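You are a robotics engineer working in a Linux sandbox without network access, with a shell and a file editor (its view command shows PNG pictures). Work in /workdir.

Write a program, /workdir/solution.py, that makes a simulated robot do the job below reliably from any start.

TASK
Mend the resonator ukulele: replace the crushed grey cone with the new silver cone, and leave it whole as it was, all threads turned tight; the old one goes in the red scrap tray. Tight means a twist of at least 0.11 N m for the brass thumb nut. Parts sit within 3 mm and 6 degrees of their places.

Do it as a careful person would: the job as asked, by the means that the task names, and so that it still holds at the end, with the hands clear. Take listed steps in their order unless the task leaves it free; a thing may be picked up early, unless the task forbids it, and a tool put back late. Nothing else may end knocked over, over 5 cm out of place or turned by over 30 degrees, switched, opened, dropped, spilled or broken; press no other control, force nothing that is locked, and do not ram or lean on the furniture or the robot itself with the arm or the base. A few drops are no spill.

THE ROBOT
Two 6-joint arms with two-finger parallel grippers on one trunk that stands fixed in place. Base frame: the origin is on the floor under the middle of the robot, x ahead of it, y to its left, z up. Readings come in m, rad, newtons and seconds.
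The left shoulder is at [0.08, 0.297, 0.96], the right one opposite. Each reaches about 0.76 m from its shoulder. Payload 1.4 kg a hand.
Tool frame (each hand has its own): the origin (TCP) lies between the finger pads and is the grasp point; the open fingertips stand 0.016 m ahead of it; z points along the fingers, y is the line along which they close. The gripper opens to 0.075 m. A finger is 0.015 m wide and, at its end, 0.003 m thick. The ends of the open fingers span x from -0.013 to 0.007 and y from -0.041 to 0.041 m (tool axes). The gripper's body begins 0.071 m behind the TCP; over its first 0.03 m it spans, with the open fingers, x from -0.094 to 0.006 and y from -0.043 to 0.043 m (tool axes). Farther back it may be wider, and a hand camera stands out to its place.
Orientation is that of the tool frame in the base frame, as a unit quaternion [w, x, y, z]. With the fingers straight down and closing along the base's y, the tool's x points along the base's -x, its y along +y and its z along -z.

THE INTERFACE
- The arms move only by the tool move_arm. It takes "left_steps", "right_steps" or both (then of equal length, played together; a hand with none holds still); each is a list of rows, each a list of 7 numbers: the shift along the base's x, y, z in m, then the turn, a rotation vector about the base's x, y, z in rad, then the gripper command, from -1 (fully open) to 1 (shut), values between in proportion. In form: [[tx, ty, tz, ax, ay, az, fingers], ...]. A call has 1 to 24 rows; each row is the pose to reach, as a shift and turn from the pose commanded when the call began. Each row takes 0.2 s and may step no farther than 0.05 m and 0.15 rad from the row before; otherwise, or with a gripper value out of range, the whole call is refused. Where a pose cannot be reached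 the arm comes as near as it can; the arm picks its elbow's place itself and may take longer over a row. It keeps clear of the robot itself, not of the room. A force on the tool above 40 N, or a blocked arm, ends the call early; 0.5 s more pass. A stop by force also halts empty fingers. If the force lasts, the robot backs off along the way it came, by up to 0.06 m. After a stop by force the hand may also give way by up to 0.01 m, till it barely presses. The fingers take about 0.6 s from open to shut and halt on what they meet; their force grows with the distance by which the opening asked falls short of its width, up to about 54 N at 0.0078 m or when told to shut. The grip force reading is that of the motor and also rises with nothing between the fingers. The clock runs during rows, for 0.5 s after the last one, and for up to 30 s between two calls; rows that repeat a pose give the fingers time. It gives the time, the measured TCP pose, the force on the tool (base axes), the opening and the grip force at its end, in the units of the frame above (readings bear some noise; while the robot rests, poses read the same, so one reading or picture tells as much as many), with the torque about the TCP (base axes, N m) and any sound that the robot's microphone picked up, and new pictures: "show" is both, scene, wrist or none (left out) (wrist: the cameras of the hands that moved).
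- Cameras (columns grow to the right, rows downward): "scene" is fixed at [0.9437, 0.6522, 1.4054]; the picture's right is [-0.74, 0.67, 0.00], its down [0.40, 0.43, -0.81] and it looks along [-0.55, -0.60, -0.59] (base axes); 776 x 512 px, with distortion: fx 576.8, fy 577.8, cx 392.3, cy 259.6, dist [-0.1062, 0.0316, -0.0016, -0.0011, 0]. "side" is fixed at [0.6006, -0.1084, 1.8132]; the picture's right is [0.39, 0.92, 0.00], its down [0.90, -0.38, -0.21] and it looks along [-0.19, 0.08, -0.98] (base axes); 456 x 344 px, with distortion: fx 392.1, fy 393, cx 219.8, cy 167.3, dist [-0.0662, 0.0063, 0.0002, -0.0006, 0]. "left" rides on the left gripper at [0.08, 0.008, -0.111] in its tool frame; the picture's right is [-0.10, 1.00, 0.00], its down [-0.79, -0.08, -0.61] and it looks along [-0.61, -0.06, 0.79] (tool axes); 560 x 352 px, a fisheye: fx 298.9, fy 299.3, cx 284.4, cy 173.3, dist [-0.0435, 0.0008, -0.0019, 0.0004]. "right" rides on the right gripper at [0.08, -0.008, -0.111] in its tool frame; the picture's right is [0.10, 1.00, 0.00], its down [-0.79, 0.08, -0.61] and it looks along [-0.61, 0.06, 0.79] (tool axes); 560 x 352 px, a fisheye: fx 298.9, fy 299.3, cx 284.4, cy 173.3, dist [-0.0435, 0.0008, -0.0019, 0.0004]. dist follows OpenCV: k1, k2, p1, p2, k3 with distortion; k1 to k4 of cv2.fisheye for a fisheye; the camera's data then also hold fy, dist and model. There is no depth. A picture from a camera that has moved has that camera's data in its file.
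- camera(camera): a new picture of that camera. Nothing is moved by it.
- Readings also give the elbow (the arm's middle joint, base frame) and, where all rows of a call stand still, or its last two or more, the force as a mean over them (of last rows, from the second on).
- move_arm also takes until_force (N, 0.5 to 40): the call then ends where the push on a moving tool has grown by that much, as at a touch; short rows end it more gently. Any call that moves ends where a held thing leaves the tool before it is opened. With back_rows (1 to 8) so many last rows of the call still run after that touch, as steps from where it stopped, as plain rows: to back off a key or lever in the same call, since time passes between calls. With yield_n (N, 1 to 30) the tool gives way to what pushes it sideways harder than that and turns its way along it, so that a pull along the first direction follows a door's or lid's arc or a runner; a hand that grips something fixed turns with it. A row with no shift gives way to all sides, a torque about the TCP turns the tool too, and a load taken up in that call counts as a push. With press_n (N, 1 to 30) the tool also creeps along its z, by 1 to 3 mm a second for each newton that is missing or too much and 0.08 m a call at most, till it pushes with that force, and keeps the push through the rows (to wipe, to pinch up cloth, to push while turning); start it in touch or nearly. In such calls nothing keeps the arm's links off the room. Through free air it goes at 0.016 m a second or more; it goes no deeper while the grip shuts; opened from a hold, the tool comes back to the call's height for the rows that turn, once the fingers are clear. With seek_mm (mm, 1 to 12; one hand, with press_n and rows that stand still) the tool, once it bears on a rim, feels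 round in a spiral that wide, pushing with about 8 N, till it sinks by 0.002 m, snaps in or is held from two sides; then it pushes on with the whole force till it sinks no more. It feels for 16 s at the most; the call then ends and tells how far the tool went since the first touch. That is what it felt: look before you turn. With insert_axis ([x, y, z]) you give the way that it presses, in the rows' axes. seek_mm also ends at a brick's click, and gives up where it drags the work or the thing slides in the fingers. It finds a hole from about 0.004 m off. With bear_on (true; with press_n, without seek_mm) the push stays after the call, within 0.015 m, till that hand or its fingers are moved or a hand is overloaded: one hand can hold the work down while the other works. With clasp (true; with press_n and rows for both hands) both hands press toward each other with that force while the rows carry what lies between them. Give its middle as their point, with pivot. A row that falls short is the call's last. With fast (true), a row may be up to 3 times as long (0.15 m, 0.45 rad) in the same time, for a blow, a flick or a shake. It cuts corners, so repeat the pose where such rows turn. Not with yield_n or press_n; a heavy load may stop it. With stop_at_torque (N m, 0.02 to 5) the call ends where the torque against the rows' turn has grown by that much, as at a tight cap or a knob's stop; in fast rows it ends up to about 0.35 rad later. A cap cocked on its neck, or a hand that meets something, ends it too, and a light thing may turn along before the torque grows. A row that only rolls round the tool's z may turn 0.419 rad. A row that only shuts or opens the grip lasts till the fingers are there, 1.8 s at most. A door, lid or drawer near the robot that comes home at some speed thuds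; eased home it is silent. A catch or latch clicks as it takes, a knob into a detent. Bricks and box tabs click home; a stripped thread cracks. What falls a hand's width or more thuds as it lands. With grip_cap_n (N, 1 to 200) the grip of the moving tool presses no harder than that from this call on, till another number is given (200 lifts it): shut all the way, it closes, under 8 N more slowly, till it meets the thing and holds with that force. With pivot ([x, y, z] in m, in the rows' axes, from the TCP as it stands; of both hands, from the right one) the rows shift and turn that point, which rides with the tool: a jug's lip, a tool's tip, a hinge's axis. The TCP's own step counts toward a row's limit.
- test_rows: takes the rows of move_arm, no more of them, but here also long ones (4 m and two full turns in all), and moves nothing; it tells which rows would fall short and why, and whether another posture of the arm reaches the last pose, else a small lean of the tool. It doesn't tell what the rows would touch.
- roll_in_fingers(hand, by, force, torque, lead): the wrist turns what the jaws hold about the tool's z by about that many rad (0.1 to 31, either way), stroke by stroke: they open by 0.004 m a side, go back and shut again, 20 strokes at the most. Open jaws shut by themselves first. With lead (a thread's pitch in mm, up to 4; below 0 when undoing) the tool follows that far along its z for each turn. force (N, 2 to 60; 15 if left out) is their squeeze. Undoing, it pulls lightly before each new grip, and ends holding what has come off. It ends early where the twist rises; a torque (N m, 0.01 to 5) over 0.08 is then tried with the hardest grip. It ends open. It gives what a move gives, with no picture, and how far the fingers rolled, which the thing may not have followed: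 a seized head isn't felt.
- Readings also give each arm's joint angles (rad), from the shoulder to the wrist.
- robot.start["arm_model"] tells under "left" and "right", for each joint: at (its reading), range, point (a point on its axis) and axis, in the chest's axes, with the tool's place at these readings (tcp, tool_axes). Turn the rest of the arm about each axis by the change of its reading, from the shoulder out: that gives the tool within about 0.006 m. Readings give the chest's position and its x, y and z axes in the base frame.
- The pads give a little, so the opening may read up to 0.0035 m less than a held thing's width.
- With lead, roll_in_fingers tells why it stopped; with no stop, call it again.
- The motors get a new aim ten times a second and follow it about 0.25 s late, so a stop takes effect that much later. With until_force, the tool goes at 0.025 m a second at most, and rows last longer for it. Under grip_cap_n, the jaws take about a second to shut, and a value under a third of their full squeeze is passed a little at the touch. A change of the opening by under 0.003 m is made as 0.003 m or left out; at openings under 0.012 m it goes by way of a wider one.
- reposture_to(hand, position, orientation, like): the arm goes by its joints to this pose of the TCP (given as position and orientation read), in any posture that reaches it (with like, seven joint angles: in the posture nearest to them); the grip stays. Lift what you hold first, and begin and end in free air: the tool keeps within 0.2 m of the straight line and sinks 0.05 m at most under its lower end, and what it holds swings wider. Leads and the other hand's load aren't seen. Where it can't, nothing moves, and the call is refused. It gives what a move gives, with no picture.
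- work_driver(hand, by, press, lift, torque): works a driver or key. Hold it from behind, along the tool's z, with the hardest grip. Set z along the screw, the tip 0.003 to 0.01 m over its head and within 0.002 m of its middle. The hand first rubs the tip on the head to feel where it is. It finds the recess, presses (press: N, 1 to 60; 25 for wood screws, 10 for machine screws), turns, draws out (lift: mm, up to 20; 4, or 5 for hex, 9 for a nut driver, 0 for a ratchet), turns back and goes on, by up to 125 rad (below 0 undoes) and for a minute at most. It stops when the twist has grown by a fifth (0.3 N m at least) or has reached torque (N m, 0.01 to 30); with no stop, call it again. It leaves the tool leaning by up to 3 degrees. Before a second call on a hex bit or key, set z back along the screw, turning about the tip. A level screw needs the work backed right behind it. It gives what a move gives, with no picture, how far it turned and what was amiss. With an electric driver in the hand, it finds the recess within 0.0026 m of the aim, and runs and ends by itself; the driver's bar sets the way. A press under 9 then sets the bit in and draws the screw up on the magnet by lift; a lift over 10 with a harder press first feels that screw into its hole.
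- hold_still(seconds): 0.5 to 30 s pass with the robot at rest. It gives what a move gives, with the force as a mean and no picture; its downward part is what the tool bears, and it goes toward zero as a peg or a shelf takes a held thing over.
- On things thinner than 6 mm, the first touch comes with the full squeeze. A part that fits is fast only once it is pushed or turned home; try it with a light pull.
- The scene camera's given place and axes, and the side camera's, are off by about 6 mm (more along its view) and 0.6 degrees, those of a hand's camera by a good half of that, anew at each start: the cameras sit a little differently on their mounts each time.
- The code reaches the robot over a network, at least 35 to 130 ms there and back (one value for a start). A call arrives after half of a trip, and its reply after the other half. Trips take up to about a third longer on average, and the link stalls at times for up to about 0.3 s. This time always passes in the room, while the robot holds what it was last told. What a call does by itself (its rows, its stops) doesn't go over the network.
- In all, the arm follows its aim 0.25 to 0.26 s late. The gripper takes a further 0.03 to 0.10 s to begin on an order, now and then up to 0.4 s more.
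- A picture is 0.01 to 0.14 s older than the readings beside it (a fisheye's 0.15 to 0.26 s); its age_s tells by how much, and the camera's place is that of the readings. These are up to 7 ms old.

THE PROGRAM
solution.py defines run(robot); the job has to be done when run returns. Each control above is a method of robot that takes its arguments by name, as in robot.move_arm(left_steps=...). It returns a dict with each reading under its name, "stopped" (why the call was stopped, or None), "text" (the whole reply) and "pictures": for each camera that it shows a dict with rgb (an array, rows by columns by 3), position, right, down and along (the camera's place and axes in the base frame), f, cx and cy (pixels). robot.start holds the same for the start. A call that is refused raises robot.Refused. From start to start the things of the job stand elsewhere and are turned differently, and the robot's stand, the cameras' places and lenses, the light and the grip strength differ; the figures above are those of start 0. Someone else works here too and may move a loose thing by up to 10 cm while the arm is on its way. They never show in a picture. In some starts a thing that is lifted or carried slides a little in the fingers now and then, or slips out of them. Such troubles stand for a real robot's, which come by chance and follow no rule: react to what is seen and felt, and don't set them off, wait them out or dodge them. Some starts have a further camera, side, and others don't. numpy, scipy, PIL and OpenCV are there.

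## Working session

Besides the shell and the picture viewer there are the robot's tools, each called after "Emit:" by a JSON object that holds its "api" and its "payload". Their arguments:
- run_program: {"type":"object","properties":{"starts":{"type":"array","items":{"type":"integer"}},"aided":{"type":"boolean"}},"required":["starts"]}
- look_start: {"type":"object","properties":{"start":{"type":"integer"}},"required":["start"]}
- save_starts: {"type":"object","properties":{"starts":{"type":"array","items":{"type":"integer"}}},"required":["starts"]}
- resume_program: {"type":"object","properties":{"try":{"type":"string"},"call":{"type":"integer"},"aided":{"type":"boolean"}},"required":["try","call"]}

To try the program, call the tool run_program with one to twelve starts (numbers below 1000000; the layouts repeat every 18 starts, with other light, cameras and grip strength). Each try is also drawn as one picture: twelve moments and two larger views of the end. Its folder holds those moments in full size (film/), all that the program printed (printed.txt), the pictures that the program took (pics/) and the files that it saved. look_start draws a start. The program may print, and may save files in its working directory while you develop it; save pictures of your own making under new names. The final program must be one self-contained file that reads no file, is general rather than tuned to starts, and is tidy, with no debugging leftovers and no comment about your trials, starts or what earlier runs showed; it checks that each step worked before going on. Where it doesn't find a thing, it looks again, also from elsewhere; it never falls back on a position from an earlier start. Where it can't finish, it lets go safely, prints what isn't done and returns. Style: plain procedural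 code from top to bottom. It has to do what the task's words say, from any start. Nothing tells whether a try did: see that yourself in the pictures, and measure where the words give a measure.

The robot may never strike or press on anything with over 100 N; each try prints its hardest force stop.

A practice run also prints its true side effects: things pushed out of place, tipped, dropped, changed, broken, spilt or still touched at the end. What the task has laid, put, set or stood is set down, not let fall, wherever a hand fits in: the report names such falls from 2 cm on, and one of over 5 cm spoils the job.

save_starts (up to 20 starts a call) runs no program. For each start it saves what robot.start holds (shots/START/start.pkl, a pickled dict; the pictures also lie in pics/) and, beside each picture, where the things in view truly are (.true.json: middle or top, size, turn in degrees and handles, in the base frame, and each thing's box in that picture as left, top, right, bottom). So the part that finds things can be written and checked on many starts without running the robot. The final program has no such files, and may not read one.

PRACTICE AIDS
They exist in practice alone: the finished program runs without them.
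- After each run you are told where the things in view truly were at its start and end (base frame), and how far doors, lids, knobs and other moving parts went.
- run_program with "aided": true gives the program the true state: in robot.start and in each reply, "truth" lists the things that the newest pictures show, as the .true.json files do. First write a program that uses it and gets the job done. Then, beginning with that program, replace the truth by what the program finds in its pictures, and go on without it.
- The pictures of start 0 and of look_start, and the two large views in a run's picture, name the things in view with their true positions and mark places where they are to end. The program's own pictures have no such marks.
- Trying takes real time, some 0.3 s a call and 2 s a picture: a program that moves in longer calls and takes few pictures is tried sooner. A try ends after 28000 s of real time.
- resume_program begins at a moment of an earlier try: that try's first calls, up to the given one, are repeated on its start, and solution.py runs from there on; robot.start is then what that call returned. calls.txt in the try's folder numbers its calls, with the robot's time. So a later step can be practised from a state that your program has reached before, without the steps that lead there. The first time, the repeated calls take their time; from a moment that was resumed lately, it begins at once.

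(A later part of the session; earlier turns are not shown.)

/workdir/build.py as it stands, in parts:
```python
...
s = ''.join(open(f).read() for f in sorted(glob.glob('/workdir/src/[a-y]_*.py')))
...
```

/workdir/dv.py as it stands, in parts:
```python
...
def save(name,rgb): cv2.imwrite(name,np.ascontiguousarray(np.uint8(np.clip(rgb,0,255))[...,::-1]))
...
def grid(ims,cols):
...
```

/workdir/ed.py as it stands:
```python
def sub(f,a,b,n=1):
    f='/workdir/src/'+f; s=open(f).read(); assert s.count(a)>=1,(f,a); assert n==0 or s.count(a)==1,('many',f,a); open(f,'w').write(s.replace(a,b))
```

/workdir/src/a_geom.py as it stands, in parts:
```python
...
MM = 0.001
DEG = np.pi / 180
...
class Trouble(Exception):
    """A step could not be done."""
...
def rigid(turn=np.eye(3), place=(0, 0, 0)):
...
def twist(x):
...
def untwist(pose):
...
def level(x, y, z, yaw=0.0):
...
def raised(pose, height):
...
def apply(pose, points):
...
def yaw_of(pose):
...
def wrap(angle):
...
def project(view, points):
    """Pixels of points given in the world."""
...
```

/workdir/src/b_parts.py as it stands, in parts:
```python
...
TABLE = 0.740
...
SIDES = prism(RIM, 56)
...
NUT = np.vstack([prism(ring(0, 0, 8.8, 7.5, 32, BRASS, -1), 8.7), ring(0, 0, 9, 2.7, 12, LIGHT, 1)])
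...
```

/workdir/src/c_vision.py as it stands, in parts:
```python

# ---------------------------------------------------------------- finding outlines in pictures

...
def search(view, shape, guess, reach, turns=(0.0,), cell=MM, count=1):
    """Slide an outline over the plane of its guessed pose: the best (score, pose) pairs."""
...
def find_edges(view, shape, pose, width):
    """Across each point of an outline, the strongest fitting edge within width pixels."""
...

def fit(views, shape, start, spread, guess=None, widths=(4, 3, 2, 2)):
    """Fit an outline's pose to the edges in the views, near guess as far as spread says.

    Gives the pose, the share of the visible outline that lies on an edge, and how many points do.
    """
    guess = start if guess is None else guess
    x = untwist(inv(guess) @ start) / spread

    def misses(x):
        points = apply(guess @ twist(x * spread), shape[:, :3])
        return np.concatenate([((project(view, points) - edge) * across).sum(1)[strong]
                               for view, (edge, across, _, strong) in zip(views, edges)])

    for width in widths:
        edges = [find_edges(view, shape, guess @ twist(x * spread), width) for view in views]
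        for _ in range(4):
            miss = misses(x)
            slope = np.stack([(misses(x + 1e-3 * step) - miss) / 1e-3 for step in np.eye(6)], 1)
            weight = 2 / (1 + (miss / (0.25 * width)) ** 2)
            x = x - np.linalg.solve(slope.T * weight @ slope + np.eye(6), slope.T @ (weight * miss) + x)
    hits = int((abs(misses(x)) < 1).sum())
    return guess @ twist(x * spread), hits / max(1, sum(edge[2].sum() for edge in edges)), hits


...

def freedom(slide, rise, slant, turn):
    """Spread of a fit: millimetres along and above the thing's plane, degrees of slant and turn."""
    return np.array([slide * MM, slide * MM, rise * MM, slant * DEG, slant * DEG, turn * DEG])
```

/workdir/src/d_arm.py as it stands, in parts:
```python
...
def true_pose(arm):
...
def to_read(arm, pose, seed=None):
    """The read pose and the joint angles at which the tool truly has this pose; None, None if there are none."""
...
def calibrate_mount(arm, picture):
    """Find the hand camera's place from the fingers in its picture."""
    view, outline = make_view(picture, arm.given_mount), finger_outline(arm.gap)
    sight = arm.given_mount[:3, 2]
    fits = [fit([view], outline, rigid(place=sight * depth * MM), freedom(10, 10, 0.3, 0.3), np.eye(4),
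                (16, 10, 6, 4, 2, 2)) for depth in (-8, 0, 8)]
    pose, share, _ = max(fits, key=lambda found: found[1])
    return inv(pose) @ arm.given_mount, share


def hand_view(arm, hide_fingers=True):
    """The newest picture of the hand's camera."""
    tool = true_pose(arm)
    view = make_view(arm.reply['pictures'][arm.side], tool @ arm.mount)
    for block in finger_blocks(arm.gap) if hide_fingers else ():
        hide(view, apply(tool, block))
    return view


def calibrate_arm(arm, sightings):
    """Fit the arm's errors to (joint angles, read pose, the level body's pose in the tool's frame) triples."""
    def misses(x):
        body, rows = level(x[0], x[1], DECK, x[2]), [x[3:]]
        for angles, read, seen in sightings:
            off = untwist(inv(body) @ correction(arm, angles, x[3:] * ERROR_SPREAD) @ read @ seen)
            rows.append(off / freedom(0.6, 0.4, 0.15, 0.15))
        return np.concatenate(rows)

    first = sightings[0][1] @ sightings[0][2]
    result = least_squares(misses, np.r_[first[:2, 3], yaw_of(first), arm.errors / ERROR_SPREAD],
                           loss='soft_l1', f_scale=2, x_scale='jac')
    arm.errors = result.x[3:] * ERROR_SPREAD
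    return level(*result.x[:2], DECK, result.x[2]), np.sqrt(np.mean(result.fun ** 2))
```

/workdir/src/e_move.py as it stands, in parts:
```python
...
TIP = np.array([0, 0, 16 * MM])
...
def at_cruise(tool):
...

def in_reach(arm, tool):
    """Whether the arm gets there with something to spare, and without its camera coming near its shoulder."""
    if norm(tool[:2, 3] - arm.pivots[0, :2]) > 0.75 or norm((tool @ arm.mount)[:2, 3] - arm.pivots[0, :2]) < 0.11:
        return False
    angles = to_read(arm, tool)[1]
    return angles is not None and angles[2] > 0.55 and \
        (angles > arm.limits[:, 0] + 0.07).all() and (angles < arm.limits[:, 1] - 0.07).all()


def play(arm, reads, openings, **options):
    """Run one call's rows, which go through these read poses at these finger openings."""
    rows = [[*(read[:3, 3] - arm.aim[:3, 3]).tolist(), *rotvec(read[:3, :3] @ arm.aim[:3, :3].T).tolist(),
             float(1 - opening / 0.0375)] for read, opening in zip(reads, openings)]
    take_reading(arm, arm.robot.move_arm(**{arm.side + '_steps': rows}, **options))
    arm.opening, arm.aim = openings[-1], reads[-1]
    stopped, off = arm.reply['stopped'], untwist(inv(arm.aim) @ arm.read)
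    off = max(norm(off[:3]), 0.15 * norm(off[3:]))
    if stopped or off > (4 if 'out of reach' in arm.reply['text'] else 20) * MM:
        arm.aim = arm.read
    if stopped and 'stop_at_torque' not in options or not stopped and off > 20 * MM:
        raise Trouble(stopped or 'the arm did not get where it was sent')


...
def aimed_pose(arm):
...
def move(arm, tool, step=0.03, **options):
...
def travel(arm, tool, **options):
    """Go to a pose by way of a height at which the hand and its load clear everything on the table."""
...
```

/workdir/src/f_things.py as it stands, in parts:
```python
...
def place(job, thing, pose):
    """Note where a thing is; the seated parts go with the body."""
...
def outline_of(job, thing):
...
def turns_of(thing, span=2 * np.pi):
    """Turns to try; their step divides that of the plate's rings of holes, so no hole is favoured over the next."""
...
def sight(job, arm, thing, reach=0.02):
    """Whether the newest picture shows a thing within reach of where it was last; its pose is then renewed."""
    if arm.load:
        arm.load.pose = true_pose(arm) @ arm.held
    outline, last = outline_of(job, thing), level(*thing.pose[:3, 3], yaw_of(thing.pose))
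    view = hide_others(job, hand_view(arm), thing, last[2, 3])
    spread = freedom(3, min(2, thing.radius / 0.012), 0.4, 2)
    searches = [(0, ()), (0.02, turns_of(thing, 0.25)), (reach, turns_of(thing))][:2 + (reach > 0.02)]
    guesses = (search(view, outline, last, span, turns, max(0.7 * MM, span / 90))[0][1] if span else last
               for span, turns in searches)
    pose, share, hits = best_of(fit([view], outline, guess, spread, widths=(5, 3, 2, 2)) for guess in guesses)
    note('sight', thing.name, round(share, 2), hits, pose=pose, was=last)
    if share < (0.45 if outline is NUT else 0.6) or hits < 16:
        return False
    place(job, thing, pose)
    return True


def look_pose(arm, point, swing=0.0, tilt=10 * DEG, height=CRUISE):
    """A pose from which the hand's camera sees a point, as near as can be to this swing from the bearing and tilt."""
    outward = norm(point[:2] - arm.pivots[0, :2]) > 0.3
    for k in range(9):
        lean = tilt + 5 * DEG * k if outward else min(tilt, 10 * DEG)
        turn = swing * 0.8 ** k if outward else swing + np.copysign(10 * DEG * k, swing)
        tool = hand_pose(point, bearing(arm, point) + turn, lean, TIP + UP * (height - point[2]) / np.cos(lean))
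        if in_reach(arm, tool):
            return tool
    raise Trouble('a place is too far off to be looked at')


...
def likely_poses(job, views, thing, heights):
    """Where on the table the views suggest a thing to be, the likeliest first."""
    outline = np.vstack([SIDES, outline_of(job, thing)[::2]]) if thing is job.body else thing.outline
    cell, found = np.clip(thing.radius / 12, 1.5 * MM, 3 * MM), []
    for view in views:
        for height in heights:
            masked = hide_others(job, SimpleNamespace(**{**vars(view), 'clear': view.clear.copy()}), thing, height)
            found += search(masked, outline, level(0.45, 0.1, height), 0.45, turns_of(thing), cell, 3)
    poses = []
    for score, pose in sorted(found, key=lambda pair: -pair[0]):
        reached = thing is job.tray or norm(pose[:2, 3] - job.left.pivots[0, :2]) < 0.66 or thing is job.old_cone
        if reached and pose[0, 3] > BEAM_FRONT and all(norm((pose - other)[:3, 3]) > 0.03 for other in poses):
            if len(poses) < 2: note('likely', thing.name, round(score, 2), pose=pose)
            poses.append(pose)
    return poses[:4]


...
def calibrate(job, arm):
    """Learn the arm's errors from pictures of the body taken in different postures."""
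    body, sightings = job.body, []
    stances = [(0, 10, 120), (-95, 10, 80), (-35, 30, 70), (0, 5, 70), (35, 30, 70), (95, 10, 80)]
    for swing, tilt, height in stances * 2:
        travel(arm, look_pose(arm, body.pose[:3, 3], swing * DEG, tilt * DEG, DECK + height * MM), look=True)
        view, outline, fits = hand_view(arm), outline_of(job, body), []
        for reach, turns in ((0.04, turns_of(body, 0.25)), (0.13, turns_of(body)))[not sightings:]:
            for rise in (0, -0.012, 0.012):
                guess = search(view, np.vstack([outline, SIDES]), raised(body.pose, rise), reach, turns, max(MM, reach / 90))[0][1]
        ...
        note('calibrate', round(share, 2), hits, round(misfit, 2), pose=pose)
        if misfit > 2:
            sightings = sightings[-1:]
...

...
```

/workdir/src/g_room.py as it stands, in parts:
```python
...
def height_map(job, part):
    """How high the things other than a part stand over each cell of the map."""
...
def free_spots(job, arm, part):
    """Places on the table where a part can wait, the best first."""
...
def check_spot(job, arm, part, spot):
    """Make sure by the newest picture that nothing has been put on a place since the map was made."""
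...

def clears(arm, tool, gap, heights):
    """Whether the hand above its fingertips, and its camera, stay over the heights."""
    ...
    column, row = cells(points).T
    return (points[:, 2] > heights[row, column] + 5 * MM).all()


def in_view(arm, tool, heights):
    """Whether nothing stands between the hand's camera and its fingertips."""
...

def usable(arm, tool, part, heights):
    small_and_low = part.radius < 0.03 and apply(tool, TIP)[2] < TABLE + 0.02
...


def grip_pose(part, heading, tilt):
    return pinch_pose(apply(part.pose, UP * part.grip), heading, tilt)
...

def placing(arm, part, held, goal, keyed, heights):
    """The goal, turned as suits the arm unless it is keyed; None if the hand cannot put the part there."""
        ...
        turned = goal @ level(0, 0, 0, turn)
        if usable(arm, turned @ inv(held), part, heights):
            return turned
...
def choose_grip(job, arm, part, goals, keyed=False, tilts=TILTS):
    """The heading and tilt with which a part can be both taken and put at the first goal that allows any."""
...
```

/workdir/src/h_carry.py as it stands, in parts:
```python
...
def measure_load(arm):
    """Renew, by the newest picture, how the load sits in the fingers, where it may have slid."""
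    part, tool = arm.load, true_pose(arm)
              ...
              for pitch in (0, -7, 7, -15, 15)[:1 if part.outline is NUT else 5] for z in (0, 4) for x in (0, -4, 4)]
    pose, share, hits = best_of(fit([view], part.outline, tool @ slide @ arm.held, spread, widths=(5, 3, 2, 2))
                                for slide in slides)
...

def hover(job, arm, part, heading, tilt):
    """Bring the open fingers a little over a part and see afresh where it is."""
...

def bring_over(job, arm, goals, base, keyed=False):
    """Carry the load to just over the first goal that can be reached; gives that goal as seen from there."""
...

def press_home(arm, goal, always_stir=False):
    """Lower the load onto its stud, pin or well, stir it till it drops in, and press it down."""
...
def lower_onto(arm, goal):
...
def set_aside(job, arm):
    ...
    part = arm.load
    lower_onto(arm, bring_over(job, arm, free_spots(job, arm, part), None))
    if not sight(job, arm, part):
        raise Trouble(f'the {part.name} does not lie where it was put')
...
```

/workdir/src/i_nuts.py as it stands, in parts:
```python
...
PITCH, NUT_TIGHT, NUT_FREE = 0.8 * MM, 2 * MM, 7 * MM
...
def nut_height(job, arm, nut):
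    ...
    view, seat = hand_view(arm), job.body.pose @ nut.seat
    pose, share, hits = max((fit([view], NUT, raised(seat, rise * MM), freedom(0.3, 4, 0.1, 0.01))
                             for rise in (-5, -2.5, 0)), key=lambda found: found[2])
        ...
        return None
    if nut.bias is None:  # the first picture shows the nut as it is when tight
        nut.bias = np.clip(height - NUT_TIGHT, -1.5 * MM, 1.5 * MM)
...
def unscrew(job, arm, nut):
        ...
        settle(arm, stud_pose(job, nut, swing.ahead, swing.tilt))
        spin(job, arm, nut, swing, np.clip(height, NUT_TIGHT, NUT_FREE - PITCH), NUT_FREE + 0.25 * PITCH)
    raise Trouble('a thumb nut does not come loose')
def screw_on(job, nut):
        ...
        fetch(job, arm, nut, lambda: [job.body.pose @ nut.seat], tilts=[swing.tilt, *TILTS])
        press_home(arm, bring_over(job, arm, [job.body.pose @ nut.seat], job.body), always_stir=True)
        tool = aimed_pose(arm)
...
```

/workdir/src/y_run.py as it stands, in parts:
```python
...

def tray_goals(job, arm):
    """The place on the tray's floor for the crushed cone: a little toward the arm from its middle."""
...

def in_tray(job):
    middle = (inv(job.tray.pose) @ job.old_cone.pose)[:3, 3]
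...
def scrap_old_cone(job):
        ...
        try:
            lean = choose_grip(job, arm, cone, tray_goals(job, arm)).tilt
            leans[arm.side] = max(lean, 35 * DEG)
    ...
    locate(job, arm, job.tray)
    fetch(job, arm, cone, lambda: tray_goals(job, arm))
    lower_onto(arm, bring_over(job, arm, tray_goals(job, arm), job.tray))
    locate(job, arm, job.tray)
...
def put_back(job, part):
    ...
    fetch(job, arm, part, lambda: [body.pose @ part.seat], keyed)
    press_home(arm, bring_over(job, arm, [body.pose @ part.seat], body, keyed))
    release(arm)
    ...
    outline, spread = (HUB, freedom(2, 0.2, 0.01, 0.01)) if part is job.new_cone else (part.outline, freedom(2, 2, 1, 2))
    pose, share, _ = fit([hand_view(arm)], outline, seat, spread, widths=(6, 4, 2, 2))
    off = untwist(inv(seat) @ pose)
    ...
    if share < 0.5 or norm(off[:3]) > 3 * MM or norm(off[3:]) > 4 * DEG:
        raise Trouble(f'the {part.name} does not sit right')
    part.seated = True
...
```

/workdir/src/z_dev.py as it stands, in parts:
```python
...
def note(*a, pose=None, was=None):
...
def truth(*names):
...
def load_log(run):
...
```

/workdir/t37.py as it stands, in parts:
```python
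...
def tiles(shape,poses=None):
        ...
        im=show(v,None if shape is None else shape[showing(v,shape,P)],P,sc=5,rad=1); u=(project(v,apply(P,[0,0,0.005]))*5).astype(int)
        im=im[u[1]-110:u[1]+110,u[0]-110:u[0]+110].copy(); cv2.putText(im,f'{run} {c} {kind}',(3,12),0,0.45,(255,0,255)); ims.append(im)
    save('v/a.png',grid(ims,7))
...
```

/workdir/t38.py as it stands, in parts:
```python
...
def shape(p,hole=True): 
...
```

```bash
cd /workdir; echo == 10; ./nt 020_start10 1 | grep -v "TRUE body"; echo == 0; ./nt 020_start0 2 | tail -8; echo == 4;  ./nt 020_start4 4 | grep -v "TRUE"; echo == 13; ./nt 020_start13 6; echo == 7; ./nt 020_start7 6
```

```text
== 10
STEP 1 take off thumb nut 1 call 22 t 71.9 real 144
  #23 t73 sight body 0.91 477 [ 0.   0.1 -0.1 -0.1  0.2 -0. ]
  #23 t73 swing 10 -116 112
  #24 t76 sight body 0.92 366 [-0.5 -2.3 -1.  -0.2  0.3 -0.1]
  #24 t76 nut height 0.84 37 1.6
  #38 t132 spun 12 0.0147 21.0 [-1.0, 0.0, 7.6]
  #40 t135 sight body 0.91 353 [ 0.4  0.1  0.2 -0.1  0.3 -0.2]
  #40 t135 nut height 0.8 35 6.2
  #41 t137 sight body 0.9 361 [-0.1  0.1  0.  -0.1  0.3  0. ]
  #44 t140 shut thumb nut 0.015 29.7 [-0.2  0.5  0.3 -0.2  0.2 -0.3]
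        TRUE nut [0.333, 0.218, 0.816] -59.0 1 0.811 | nut [0.434, 0.102, 0.808] -74.0 1 0.803 | nut [0.309, 0.066, 0.808] -74.0 1 0.803
  #45 t141 sight body 0.79 252 [0.8 0.6 5.3 0.2 1.4 0.2]
  #45 t141 lifted [  0.4   0.2   0.7  -2.5  -0.5 147.6]
GAVE UP the thumb nut is not free
== 0
  #81 t235 sight body 0.95 254 [-0.5  0.  -0.5  0.2 -0.1  0. ]
  #84 t238 shut thumb nut 0.0139 21.5 [ 0.3 -0.  -0.3  0.1  0.1 -0.2]
        TRUE nut [0.426, 0.319, 0.744] -50.0  0.74 | nut [0.575, 0.146, 0.818] 52.0  0.813 | nut [0.444, 0.151, 0.805] -92.0  0.8
  #85 t239 sight body 0.96 293 [ 0.3 -0.3  0.5  0.3 -0.1 -0. ]
  #85 t239 lifted [  0.6   0.9   8.3   0.2   0.4 165.1]
  #85 t239 held thumb nut 0.82 36 [ 0.1  1.1 -0.2  1.3  0.   0. ]
  #86 t243 held thumb nut 0.39 17 [-0.4  1.3  0.1 -0.  -0.   0. ]
GAVE UP the thumb nut sits badly in the fingers
== 4
STEP 4 take off the cover plate call 103 t 314.2 real 685
  #104 t318 spot cover plate 1190 of 1787 green 1187
  #104 t318 grip left cover plate swing 13 tilt 30 [638. 244. 740.   0.   0.   0.]
  #105 t321 sight body 0.95 481 [-1.6  1.  -0.8  0.   0.   0.1]
  #105 t321 grip left cover plate swing 13 tilt 30 [638. 244. 740.   0.   0.   0.]
  #106 t322 sight body 0.94 463 [-0.7 -0.4 -0.   0.   0.   0.1]
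  #109 t326 shut cover plate 0.0196 49.7 [ 0.1  0.4  0.5  0.1  0.1 -0.3]
  #110 t328 sight body 0.98 55 [ 0.7  0.6  0.8  0.  -0.  -0.2]
  #110 t328 lifted [-1.  -3.5 20.4 -0.9  0.4  0. ]
  #110 t328 held cover plate 0.92 390 [-0.1 -0.1  0.2  0.  -0.1  0.1]
  #111 t331 held cover plate 0.95 404 [-0.  0. -0.  0. -0. -0.]
  #111 t331 spot cover plate 0 of 1807 green 0
  #114 t336 sight cover plate 0.96 433 [-0.1  0.8  2.7  0.5  0.1 -0. ]
STEP 5 take off the bridge call 114 t 336.1 real 725
  #114 t336 grip left bridge swing 13 tilt 10 [354. 344. 740.   0.   0.   0.]
  #115 t339 sight body 1.0 146 [ 0.9 -0.2 -0.9 -0.1 -0.4 -0.1]
  #115 t339 grip left bridge swing 13 tilt 10 [354. 344. 740.   0.   0.   0.]
  #116 t341 sight body 0.99 130 [-0.6 -0.5 -0.4 -0.1 -0.3  0.1]
  #119 t344 shut bridge 0.0028 50.6 [ 0.1 -0.1 -1.  -0.   0.1 -0. ]
  #120 t346 sight body 0.99 125 [ 0.1  0.5  1.1  0.  -0.4 -0.1]
  #120 t346 lifted [ 0.5 -0.2 12.5 -0.1  0.4  0.1]
  #120 t346 held bridge 0.8 37 [-0.1  0.6  0.1  2.5 -0.1 -0.1]
  #121 t349 held bridge 0.94 44 [ 0.2  0.5 -0.9  0.1 -0.1 -0.2]
  #121 t349 spot bridge 116 of 185 green 116
  #124 t354 sight bridge 0.95 80 [ 0.   0.3  0.8  0.  -0.2  0.4]
STEP 6 lay the crushed cone in the tray call 124 t 353.9 real 758
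  #124 t354 grip left crushed cone swing 0 tilt 40 [ 423.7 -217.2  744.     0.     0.     9. ]
  #124 t354 grip right crushed cone swing 0 tilt 30 [ 424.2 -225.7  744.     0.     0.     9. ]
  #127 t359 mount 0.99 [ 2.6  0.7 -5.5 -0.   0.2  0.2]
  #128 t365 calibrate 0.99 154 0.21 [453.4 147.7 798.   -0.   -0.  -98. ]
  #129 t377 calibrate 0.99 186 1.01 [454.2 151.1 798.   -0.   -0.  -97.8]
  #130 t379 calibrate 0.98 179 1.11 [456.  150.4 798.   -0.   -0.  -98.4]
  #131 t381 calibrate 0.98 127 1.17 [454.9 150.5 798.   -0.   -0.  -97.6]
  #132 t384 calibrate 0.97 134 9.68 [454.7 150.  798.   -0.   -0.  -97.9]
  #133 t386 calibrate 0.97 140 0.33 [ 455.4  148.   798.    -0.    -0.  -108.2]
  #134 t389 calibrate 0.96 129 11.26 [ 453.2  146.9  798.    -0.    -0.  -107.7]
  #135 t392 calibrate 0.99 185 0.39 [453.5 149.8 798.   -0.   -0.  -98.3]
  #136 t394 calibrate 0.98 178 0.81 [454.6 150.1 798.   -0.   -0.  -98.3]
  #137 t397 calibrate 0.97 126 0.94 [454.2 149.5 798.   -0.   -0.  -98.1]
  #138 t400 calibrate 0.96 135 9.41 [454.  149.3 798.   -0.   -0.  -98.1]
  #139 t402 calibrate 0.98 139 8.94 [ 459.4  148.6  798.    -0.    -0.  -104.8]
  #141 t402 likely body 0.63 [459. 160. 798.  -0.  -0. -99.]
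  #141 t402 likely body 0.31 [456. 130. 798.   0.   0. 105.]
  #142 t406 calibrate 0.96 114 0.22 [453.6 148.8 798.   -0.   -0.  -98.1]
  #143 t417 calibrate 0.99 180 0.63 [454.1 149.4 798.   -0.   -0.  -98.5]
  #144 t419 calibrate 0.98 176 0.99 [454.7 149.5 798.   -0.   -0.  -98.3]
  #145 t422 calibrate 0.98 127 1.09 [454.5 149.  798.   -0.   -0.  -98.1]
  #146 t425 calibrate 0.97 134 8.96 [454.5 148.9 798.   -0.   -0.  -98.3]
  #147 t427 calibrate 0.96 135 1.57 [ 453.3  147.1  798.    -0.    -0.  -105.9]
  #148 t430 calibrate 0.96 123 9.03 [ 453.7  146.6  798.    -0.    -0.  -106. ]
  #149 t433 calibrate 0.99 183 0.63 [453.8 150.7 798.   -0.   -0.  -98.3]
  #150 t435 calibrate 0.98 180 0.99 [454.8 150.8 798.   -0.   -0.  -98.1]
  #151 t438 calibrate 0.98 126 1.08 [454.7 150.4 798.   -0.   -0.  -98. ]
  #152 t440 calibrate 0.96 131 6.32 [454.8 150.1 798.   -0.   -0.  -98.3]
  #153 t442 calibrate 0.99 137 5.78 [ 453.7  147.3  798.    -0.    -0.  -101.2]
  #154 t445 calibrate 0.97 152 0.19 [453.1 149.5 798.   -0.   -0.  -98. ]
  #155 t456 calibrate 0.99 187 0.44 [455.  148.9 798.   -0.   -0.  -98.8]
  #156 t458 calibrate 0.98 176 0.81 [455.6 149.1 798.   -0.   -0.  -98.7]
  #157 t460 calibrate 0.98 128 0.97 [455.  149.  798.   -0.   -0.  -98.3]
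  #158 t463 calibrate 0.96 137 8.96 [454.9 149.2 798.   -0.   -0.  -98.4]
  #159 t465 calibrate 0.97 140 0.31 [ 452.5  147.7  798.    -0.    -0.  -106.1]
  #160 t468 calibrate 0.98 128 10.55 [ 452.5  147.1  798.    -0.    -0.  -106.8]
  #161 t471 calibrate 0.99 183 0.43 [453.9 149.9 798.   -0.   -0.  -98.4]
  #162 t473 calibrate 0.98 179 1.33 [454.8 150.1 798.   -0.   -0.  -98.3]
  #163 t476 calibrate 0.97 126 1.4 [454.2 149.9 798.   -0.   -0.  -97.9]
  #164 t478 calibrate 0.97 133 6.38 [454.1 149.2 798.   -0.   -0.  -98.3]
  #165 t480 calibrate 0.98 135 5.67 [ 451.9  147.   798.    -0.    -0.  -100.7]
  #173 t504 likely body 0.41 [447. 148. 798.  -0.  -0. -96.]
  #173 t504 likely body 0.24 [615. 523. 798.   0.   0.  48.]
  #174 t513 calibrate 0.98 131 0.19 [455.3 148.2 798.   -0.   -0.  -98.6]
  #175 t524 calibrate 0.99 180 1.06 [454.  149.9 798.   -0.   -0.  -98.1]
  #176 t526 calibrate 0.98 177 1.15 [455.2 149.7 798.   -0.   -0.  -98.1]
  #177 t529 calibrate 0.97 125 1.1 [454.6 149.3 798.   -0.   -0.  -98. ]
  #178 t532 calibrate 0.96 137 9.27 [455.  149.6 798.   -0.   -0.  -98.3]
  #179 t534 calibrate 0.97 140 1.96 [ 451.8  147.5  798.    -0.    -0.  -105.2]
  #180 t537 calibrate 0.99 129 9.04 [ 453.3  147.1  798.    -0.    -0.  -105.6]
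  #181 t540 calibrate 0.98 184 0.52 [453.7 150.  798.   -0.   -0.  -98.3]
  #182 t541 calibrate 0.98 179 0.87 [455.1 150.  798.   -0.   -0.  -98.4]
  #183 t544 calibrate 0.98 128 0.92 [454.6 149.6 798.   -0.   -0.  -98.2]
  #184 t547 calibrate 0.96 136 6.15 [454.7 149.4 798.   -0.   -0.  -98.4]
  #185 t549 calibrate 0.98 137 5.75 [ 451.4  147.   798.    -0.    -0.  -100.2]
GAVE UP a place is too far off to be looked at
== 13
STEP 6 lay the crushed cone in the tray call 134 t 361.4 real 792
  #134 t361 grip right crushed cone swing 0 tilt 56 [ 753.8 -216.8  744.     0.     0.   -36. ]
  #137 t367 mount 0.92 [-0.9  3.6  1.6  0.   0.1  0.1]
  #138 t372 calibrate 1.0 181 0.09 [460.2  84.4 798.    0.    0.  -53.4]
  #139 t383 calibrate 0.99 147 0.3 [459.8  83.2 798.    0.    0.  -54.4]
  #140 t385 calibrate 0.99 164 0.53 [458.1  82.5 798.    0.    0.  -53.9]
  #141 t388 calibrate 1.0 173 0.61 [458.2  81.6 798.    0.    0.  -54.2]
  #142 t390 calibrate 0.99 160 0.73 [458.7  81.3 798.    0.    0.  -54.6]
  #143 t393 calibrate 0.96 122 0.83 [459.4  82.1 798.    0.    0.  -54.6]
  #144 t397 sight tray 0.96 89 [-6.4 -1.4 -0.5  0.2 -0.1  0.9]
  #144 t397 grip right crushed cone swing 0 tilt 56 [ 747.8 -214.3  743.5    0.2   -0.1  -35.1]
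  #145 t401 sight body 1.0 146 [ 0.7  0.1  0.5  0.   0.  -0.1]
  #145 t401 grip right crushed cone swing 0 tilt 56 [ 747.8 -214.3  743.5    0.2   -0.1  -35.1]
  #146 t404 sight body 0.9 113 [ 0.2 -1.1 -1.1  0.1  0.1  0.2]
  #149 t408 shut crushed cone 0.0224 38.6 [ 0.6  0.5  1.2  0.2 -0.2  0.1]
  #150 t411 sight body 0.97 64 [-1.6  0.6  0.9  0.  -0.  -0.1]
  #150 t411 lifted [   1.6   -2.1   50.3    0.    -0.7 -171.6]
  #150 t411 held crushed cone 0.38 42 [ 0.2 -0.6  0.5 -0.5 -0.2  0. ]
GAVE UP the crushed cone sits badly in the fingers
== 7
STEP 6 lay the crushed cone in the tray call 140 t 383.9 real 797
  #140 t384 grip left crushed cone swing 0 tilt 44 [ 412.9 -251.2  744.     0.     0.    -6. ]
  #140 t384 grip right crushed cone swing 0 tilt 52 [ 411.8 -261.1  744.     0.     0.    -6. ]
  #142 t390 sight tray 0.91 84 [ 4.7  2.3 -0.6 -0.6  0.2 -0.1]
  #142 t390 grip left crushed cone swing 0 tilt 44 [ 417.8 -249.3  743.3   -0.6    0.2   -6.1]
  #143 t394 sight body 0.98 178 [ 1.6 -0.7 -1.1  0.  -0.1 -0.1]
  #143 t394 grip left crushed cone swing 0 tilt 44 [ 417.8 -249.3  743.3   -0.6    0.2   -6.1]
  #144 t396 sight body 0.98 182 [-0.6  0.2 -1.3  0.1 -0.3 -0.1]
  #147 t400 shut crushed cone 0.0224 19.9 [0.8 0.5 0.6 0.  0.1 0.2]
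  #148 t403 sight body 0.97 67 [ 0.9  0.4  1.1  0.1 -0.3 -0. ]
  #148 t403 lifted [ -0.2  -1.2  51.3   0.4   0.5 161.9]
  #148 t403 held crushed cone 0.63 67 [ 0.   0.7  0.6  0.   0.  -0. ]
  #149 t407 held crushed cone 0.8 86 [ 0.1  0.1 -0.  -0.6 -0.1  0. ]
  #149 t407 sight tray 0.92 23 [-2.1 -0.9  3.  -0.1 -0.1 -0.1]
  #150 t409 held crushed cone 0.83 89 [-0.   0.1  0.   0.2  0.1  0. ]
  #150 t409 sight tray 0.89 34 [-2.3  1.   1.4 -0.1 -0.   0.2]
  #154 t415 sight tray 0.91 86 [ 5.5  0.9 -3.8 -0.6  0.2 -0. ]
  #154 t415 sight crushed cone 0.96 108 [ 2.8 -0.4 -1.3 -0.7  0.4  0. ]
STEP 7 seat the new cone call 155 t 416.2 real 846
  #155 t416 grip left new cone swing 0 tilt 15 [556.9 155.2 773.4  -0.1  -0.3 -88.1]
  #156 t421 sight new cone 0.83 135 [-0.1 -0.3 -0.5  0.  -0.1 -0. ]
  #156 t421 grip left new cone swing 0 tilt 15 [556.9 155.2 773.4  -0.1  -0.3 -88.1]
  #157 t423 sight new cone 0.83 118 [-0.2 -0.5 -0.1  0.  -0.3 -0. ]
  #160 t426 shut new cone 0.0225 19.0 [-0.3 -0.9  0.5 -0.1  0.1  0.2]
  #161 t428 held new cone 0.78 99 [ 0.3 -0.   0.7  0.  -0.1 -0. ]
  #162 t431 held new cone 0.62 79 [-0.2  0.3  0.2  0.1 -0.2 -0. ]
  #162 t431 sight body 1.0 64 [-1.2  0.7  0.6  0.   0.1  0. ]
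  #163 t433 held new cone 0.68 86 [-0.1  0.   0.1  0.   0.  -0. ]
  #163 t433 sight body 0.99 86 [-1.   0.1  1.1  0.1 -0.1  0.2]
  #166 t436 press new cone [-1.9, 0.6, 2.5] [-0.9  0.1 19.4  0.3  0.   0.1]
  #167 t437 press new cone [0.5, -0.8, 2.3] [-0.7  0.3  1.3  0.   0.1  0.2]
  #169 t440 sight body 0.99 147 [ 0.6 -0.4  0.2  0.2 -0.1 -0.1]
  #169 t440 seated new cone 0.88 [ 0.3  0.8 -0.  -0.   0.  -0. ]
STEP 8 put the bridge back call 169 t 439.9 real 880
  #169 t440 grip left bridge swing 0 tilt 15 [558.1 156.6 806.3   0.1  -0.2 -88.1]
  #170 t442 sight bridge 0.99 89 [ 0.1 -0.2 -0.2 -0.1 -0.   0.3]
  #170 t442 grip left bridge swing 1 tilt 15 [558.1 156.6 806.3   0.1  -0.2 -88.1]
  #171 t444 sight bridge 0.93 77 [ 0.3 -0.6 -0.1  0.1 -0.1 -0.2]
  #174 t448 shut bridge 0.0028 50.6 [ 0.8 -0.1 -0.7  0.2  0.6  0.1]
        TRUE bridge [0.388, 0.239, 0.76] -100.0 1 0.752
  #175 t449 held bridge 0.93 43 [ 0.   0.5 -0.8  1.4 -0.   0. ]
GAVE UP there is no place in reach for the bridge
```

```bash
cd /workdir && cat > pp.py <<'EOF'
from dv import *
ims=[]
for a in sys.argv[1:]:
    run,cs=a.split(':'); log=load_log(run)
    for c in map(int,cs.split(',')):
        for n,p in log[c][2].get('pictures',{}).items():
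            im=p['rgb'].copy()
            if im.shape[1]>560: im=cv2.resize(im,(534,352),interpolation=cv2.INTER_AREA)
            cv2.putText(im,f'{run} {c}',(5,20),0,0.6,(255,0,255),1); ims.append(im)
save('v/a.png',grid(ims,3))
EOF
python3 pp.py 020_start4:128,132,133,110 020_start13:146,150 020_start0:86 020_start7:150,163
```

```text
(no output)
```

View /workdir/v/a.png

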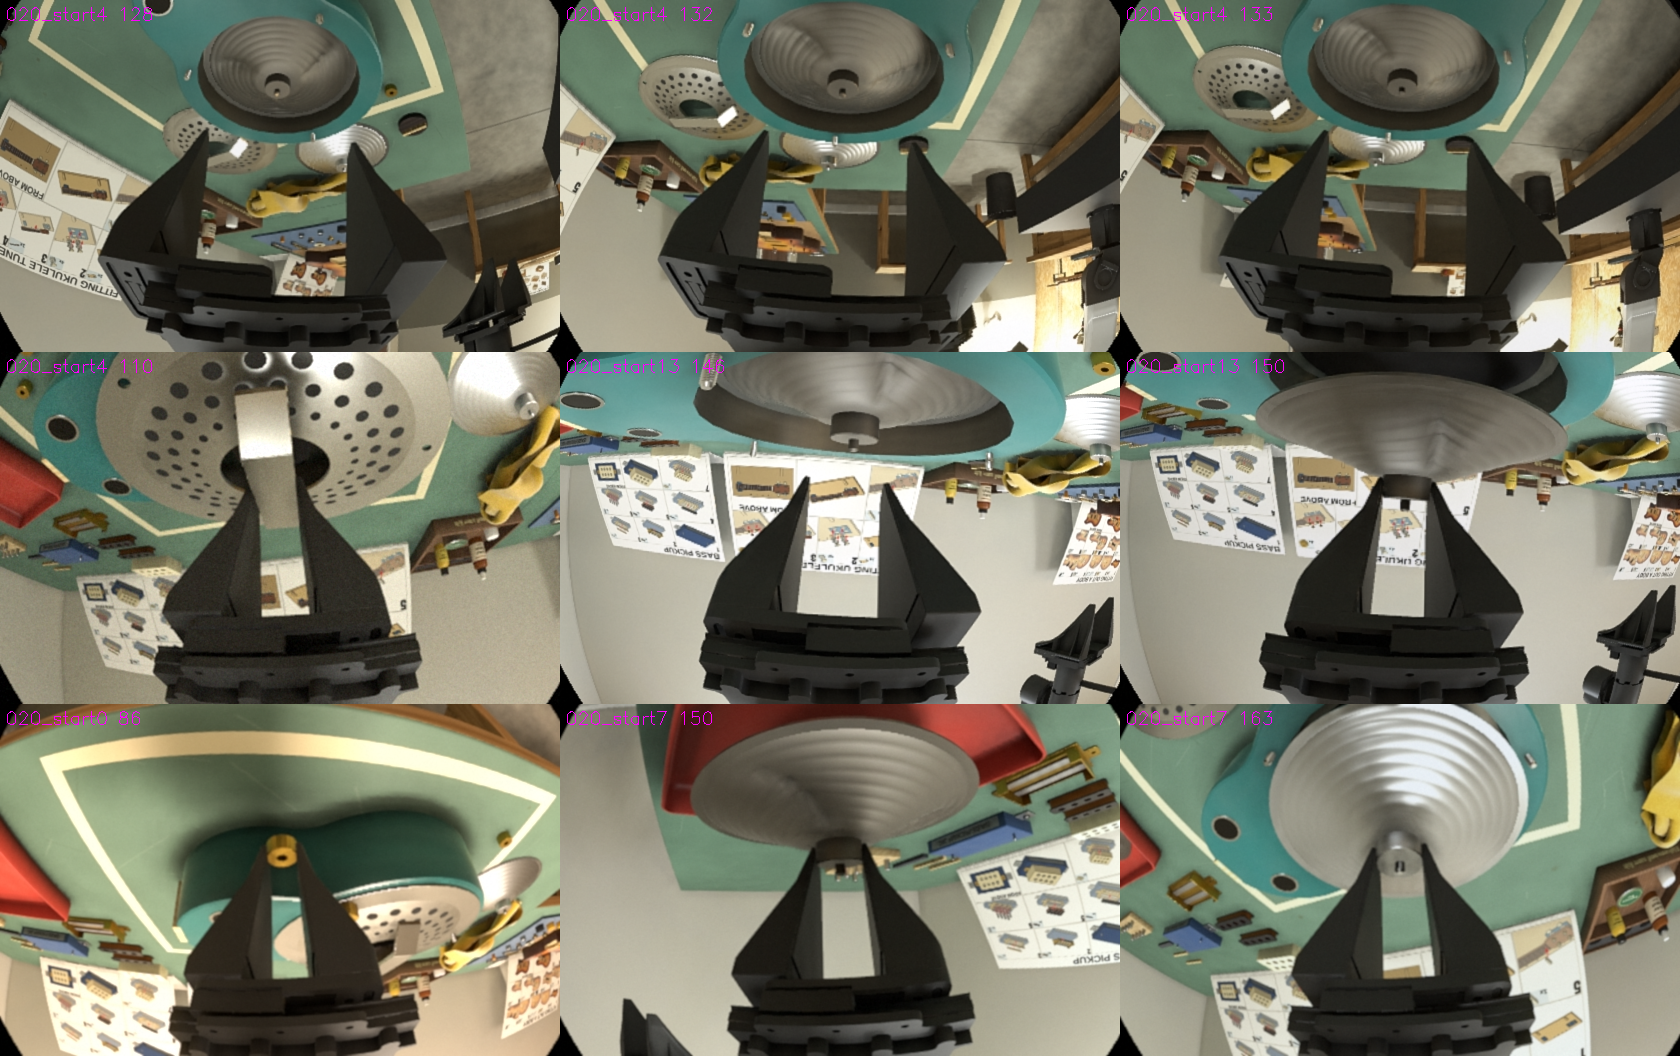

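```bash
cd /workdir && python3 - <<'EOF'
from ed import sub
def between(f,a,b,new):
    f='/workdir/src/'+f; s=open(f).read(); i=s.index(a); j=s.index(b,i) if b else len(s); open(f,'w').write(s[:i]+new+s[j:])
open('ed.py','a').write('''
def between(f,a,b,new):
    f='/workdir/src/'+f; s=open(f).read(); i=s.index(a); j=s.index(b,i) if b else len(s); open(f,'w').write(s[:i]+new+s[j:])
''')
between('c_vision.py','def fit(','def freedom(','''def fit(view, shape, start, spread, widths=(5, 3, 2, 2), guess=None):
    """Fit an outline's pose to the edges in a view, near guess as far as spread says.

    Gives the pose, its doubt, how many of the outline's points lie on an edge, and their share of the visible ones.
    """
    guess = start if guess is None else guess
    x = untwist(inv(guess) @ start) / spread

    def misses(x):
        return ((project(view, apply(guess @ twist(x * spread), shape[:, :3])) - edge) * across).sum(1)[strong]

    for width in widths:
        edge, across, visible, strong = find_edges(view, shape, guess @ twist(x * spread), width)
        for _ in range(4):
            miss = misses(x)
            slope = np.stack([(misses(x + 1e-3 * step) - miss) / 1e-3 for step in np.eye(6)], 1)
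            weight = 2 / (1 + (miss / (0.25 * width)) ** 2)
            doubt = inv(slope.T * weight @ slope + np.eye(6))
            x = x - doubt @ (slope.T @ (weight * miss) + x)
    hits = int((abs(misses(x)) < 1).sum())
    return SimpleNamespace(pose=guess @ twist(x * spread), doubt=np.sqrt(np.diag(doubt)) * spread,
                           hits=hits, share=hits / max(16, visible.sum()))


def best_of(fits):
    """The first of some fits, unless a later one is clearly better; the rest is left untried after a very good one."""
    best = None
    for found in fits:
        if best is None or found.hits > 1.12 * best.hits + 2:
            best = found
        if best.share > 0.85:
            break
    return best


''')
between('d_arm.py',"    fits = [fit([view], outline","def hand_view",'''    found = max((fit(view, outline, rigid(place=sight * depth * MM), freedom(10, 10, 0.3, 0.3),
                     (16, 10, 6, 4, 2, 2), np.eye(4)) for depth in (-8, 0, 8)), key=lambda found: found.share)
    return inv(found.pose) @ arm.given_mount, found.share


''')
sub('d_arm.py',"""(joint angles, read pose, the level body's pose in the tool's frame) triples.""","""sightings of the level body: joint angles, read pose, its pose from the tool, doubt.""")
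sub('d_arm.py',"for angles, read, seen in sightings:","for angles, read, seen, doubt in sightings:")
sub('d_arm.py',"rows.append(off / freedom(0.6, 0.4, 0.15, 0.15))","rows.append(off / np.hypot(freedom(0.6, 0.4, 0.15, 0.15), 2 * doubt))")
between('e_move.py','def in_reach','def play','''def in_reach(arm, tool, spare=1):
    """Whether the arm gets there, for a plan with something to spare, and its camera keeps off its shoulder."""
    from_base = [norm(pose[:2, 3] - arm.pivots[0, :2]) for pose in (tool, tool @ arm.mount)]
    if from_base[0] > 0.75 or from_base[1] < 0.1 + 0.01 * spare:
        return False
    angles, margin = to_read(arm, tool)[1], 0.01 + 0.06 * spare
    return angles is not None and angles[2] > 0.33 + 0.24 * spare and \\
        (angles > arm.limits[:, 0] + margin).all() and (angles < arm.limits[:, 1] - margin).all()


''')
between('f_things.py',"    pose, share, hits = best_of(fit([view], outline, guess","def look_pose",'''    found = best_of(fit(view, outline, guess, spread) for guess in guesses)
    note('sight', thing.name, round(found.share, 2), found.hits, pose=found.pose, was=last)
    if found.share < (0.45 if outline is NUT else 0.6) or found.hits < 16:
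        return False
    place(job, thing, found.pose)
    return True


''')
between('f_things.py',"        view, outline, fits = hand_view(arm)","        if misfit > 2:",'''        view, outline = hand_view(arm), outline_of(job, body)
        searches = [(0.04, turns, rise) for rise in (0, -0.012, 0.012) for turns in ([0.0], turns_of(body, 0.25))]
        searches = searches * bool(sightings) + [(0.13, turns_of(body), rise) for rise in (0, -0.012, 0.012)]
        guesses = (search(view, np.vstack([outline, SIDES]), raised(body.pose, rise), reach, turns,
                          max(MM, reach / 90))[0][1] for reach, turns, rise in searches)
        found = best_of(fit(view, outline, guess, freedom(10, 10, 3, 3), (6, 4, 3, 2, 2)) for guess in guesses)
        if found.share < 0.7 or found.hits < 60:
            note('calibrate: no body', round(found.share, 2), found.hits)
            if sightings:
                continue
            break
        sightings.append((arm.angles, arm.read, inv(true_pose(arm)) @ found.pose, found.doubt))
        pose, misfit = calibrate_arm(arm, sightings)
        note('calibrate', round(found.share, 2), found.hits, round(misfit, 2), (found.doubt * [1e3, 1e3, 1e3, 57, 57, 57]).round(1), pose=pose)
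''')
sub('f_things.py',"reached = thing is job.tray or norm(pose[:2, 3] - job.left.pivots[0, :2]) < 0.66 or thing is job.old_cone",
"reached = thing is job.tray or thing is job.old_cone or norm(pose[:2, 3] - job.left.pivots[0, :2]) < 0.7")
sub('g_room.py',"def clears(arm, tool, gap, heights):","def clears(arm, tool, gap, heights, spare=1):")
sub('g_room.py',"heights[row, column] + 5 * MM).all()","heights[row, column] + 5 * MM * spare).all()")
between('g_room.py','def usable','def grip_pose','''def usable(arm, tool, part, heights, spare=1):
    if spare and part.radius < 0.03 and apply(tool, TIP)[2] < TABLE + 0.02 and not in_view(arm, tool, heights):
        return False
    return clears(arm, tool, part.width + 12 * MM, heights, spare) and \\
        in_reach(arm, tool, spare) and in_reach(arm, at_cruise(tool), spare)


''')
sub('g_room.py',"def placing(arm, part, held, goal, keyed, heights):","def placing(arm, part, held, goal, keyed, heights, spare=1):")
sub('g_room.py',"if usable(arm, turned @ inv(held), part, heights):","if usable(arm, turned @ inv(held), part, heights, spare):")
between('h_carry.py',"    pose, share, hits = best_of(fit([view], part.outline","def hover",'''    found = best_of(fit(view, part.outline, tool @ slide @ arm.held, spread) for slide in slides)
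    note('held', part.name, round(found.share, 2), found.hits, pose=found.pose, was=tool @ arm.held)
    if found.share > 0.45:
        arm.held = inv(tool) @ found.pose
    part.pose = tool @ arm.held
    return found.share > 0.45


''')
sub('h_carry.py','''"""Renew, by the newest picture, how the load sits in the fingers, where it may have slid."""''','''"""Renew how the load sits in the fingers, where it may have slid; whether the newest picture told that."""''')
between('h_carry.py',"def bring_over","def press_home",'''def first_placing(job, arm, goals, keyed=False):
    """The first of the goals at which the hand can put its load, turned as suits it."""
    heights = height_map(job, arm.load)
    for spare in (1, 0):
        for goal in goals:
            turned = placing(arm, arm.load, arm.held, goal, keyed, heights, spare)
            if turned is not None:
                return turned
    raise Trouble(f'there is no place in reach for the {arm.load.name}')


def has_moved(job, arm, base):
    """Look past the load, from one side and the other, for a thing that it hides; whether that has been moved."""
    was, tool, shoulder = base.pose, at_cruise(aimed_pose(arm)), level(*arm.pivots[0])
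    for turn in np.array([12, -12, 22, -22]) * DEG * (1 if arm.side == 'left' else -1):
        travel(arm, shoulder @ level(0, 0, 0, turn) @ inv(shoulder) @ tool, look=True)
        if sight(job, arm, base, 0.13):
            return norm((base.pose - was)[:2, 3]) > 8 * MM or abs(wrap(yaw_of(base.pose) - yaw_of(was))) > 3 * DEG
    raise Trouble(f'the {base.name} is no longer where it was')


def bring_over(job, arm, base, seat, keyed=False):
    """Carry the load to just over its seat in the body or the tray; gives the seat as seen from there."""
    part = arm.load
    for _ in range(3):
        turned = inv(base.pose) @ first_placing(job, arm, [base.pose @ seat], keyed)
        travel(arm, at_cruise(base.pose @ turned @ inv(arm.held)), look=True)
        measured = measure_load(arm)
        if sight(job, arm, base) or not has_moved(job, arm, base):
            break
    else:
        raise Trouble(f'the {base.name} does not stay where it is')
    move(arm, at_cruise(base.pose @ turned @ inv(arm.held)))
    move(arm, raised(base.pose @ turned, 2 * part.depth + 4 * MM) @ inv(arm.held), look=True)
    measured |= measure_load(arm)
    if not sight(job, arm, base) and base is job.body:
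        raise Trouble('the body is no longer where it was')
    if not measured and base is job.body and part.outline is not NUT:
        raise Trouble(f'the {part.name} sits badly in the fingers')
    return base.pose @ turned


''')
sub('h_carry.py',"""    lower_onto(arm, bring_over(job, arm, free_spots(job, arm, part), None))
""","""    spot = first_placing(job, arm, free_spots(job, arm, part))
    travel(arm, raised(spot, 45 * MM) @ inv(arm.held), look=True)
    measure_load(arm)
    check_spot(job, arm, part, spot)
    lower_onto(arm, spot)
""")
between('i_nuts.py',"    pose, share, hits = max((fit([view], NUT","    if nut.bias is None",'''    found = max((fit(view, NUT, raised(seat, rise * MM), freedom(0.3, 4, 0.1, 0.01), (4, 3, 2, 2))
                 for rise in (-5, -2.5, 0)), key=lambda found: found.hits)
    height = (inv(job.body.pose) @ found.pose)[2, 3]
    note('nut height', round(found.share, 2), found.hits, round(height / MM, 1))
    truth('nut', 'body')
    if found.share < 0.45 or not -MM < height < NUT_FREE + 2.5 * MM:
        return None
''')
sub('i_nuts.py',"NUT_FREE + 0.25 * PITCH)","NUT_FREE + 0.8 * PITCH)")
sub('i_nuts.py',"bring_over(job, arm, [job.body.pose @ nut.seat], job.body)","bring_over(job, arm, job.body, nut.seat)")
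between('y_run.py','def tray_goals','def in_tray','''def tray_seat(job, arm):
    """The place for the crushed cone in the tray's frame: a little toward the arm from the middle of its floor."""
    x, y, _ = apply(inv(job.tray.pose), arm.pivots[0])
    return level(*np.clip([x / 40, y / 40], -8 * MM, 8 * MM), 4 * MM)


''')
sub('y_run.py',"choose_grip(job, arm, cone, tray_goals(job, arm)).tilt","choose_grip(job, arm, cone, [job.tray.pose @ tray_seat(job, arm)]).tilt")
sub('y_run.py',"lambda: tray_goals(job, arm))","lambda: [job.tray.pose @ tray_seat(job, arm)])")
sub('y_run.py',"bring_over(job, arm, tray_goals(job, arm), job.tray)","bring_over(job, arm, job.tray, tray_seat(job, arm))")
sub('y_run.py',"bring_over(job, arm, [body.pose @ part.seat], body, keyed)","bring_over(job, arm, body, part.seat, keyed)")
between('y_run.py',"    pose, share, _ = fit([hand_view(arm)]","        raise Trouble(f'the {part.name} does not sit right')","""    found = fit(hand_view(arm), outline, seat, spread, (6, 4, 2, 2))
    off = untwist(inv(seat) @ found.pose)
    note('seated', part.name, round(found.share, 2), pose=found.pose, was=seat)
    if found.share < 0.5 or norm(off[:3]) > 3 * MM or norm(off[3:]) > 4 * DEG:
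""")
EOF
grep -n "fit(\[" src/*.py; python3 -m pyflakes --version; python3 build.py dev noretry resume=020:6
```

```text
020_start13 resume at call 134
020_start4 resume at call 124
020_start7 resume at call 140
1507 lines
python3.13: No module named pyflakes
```

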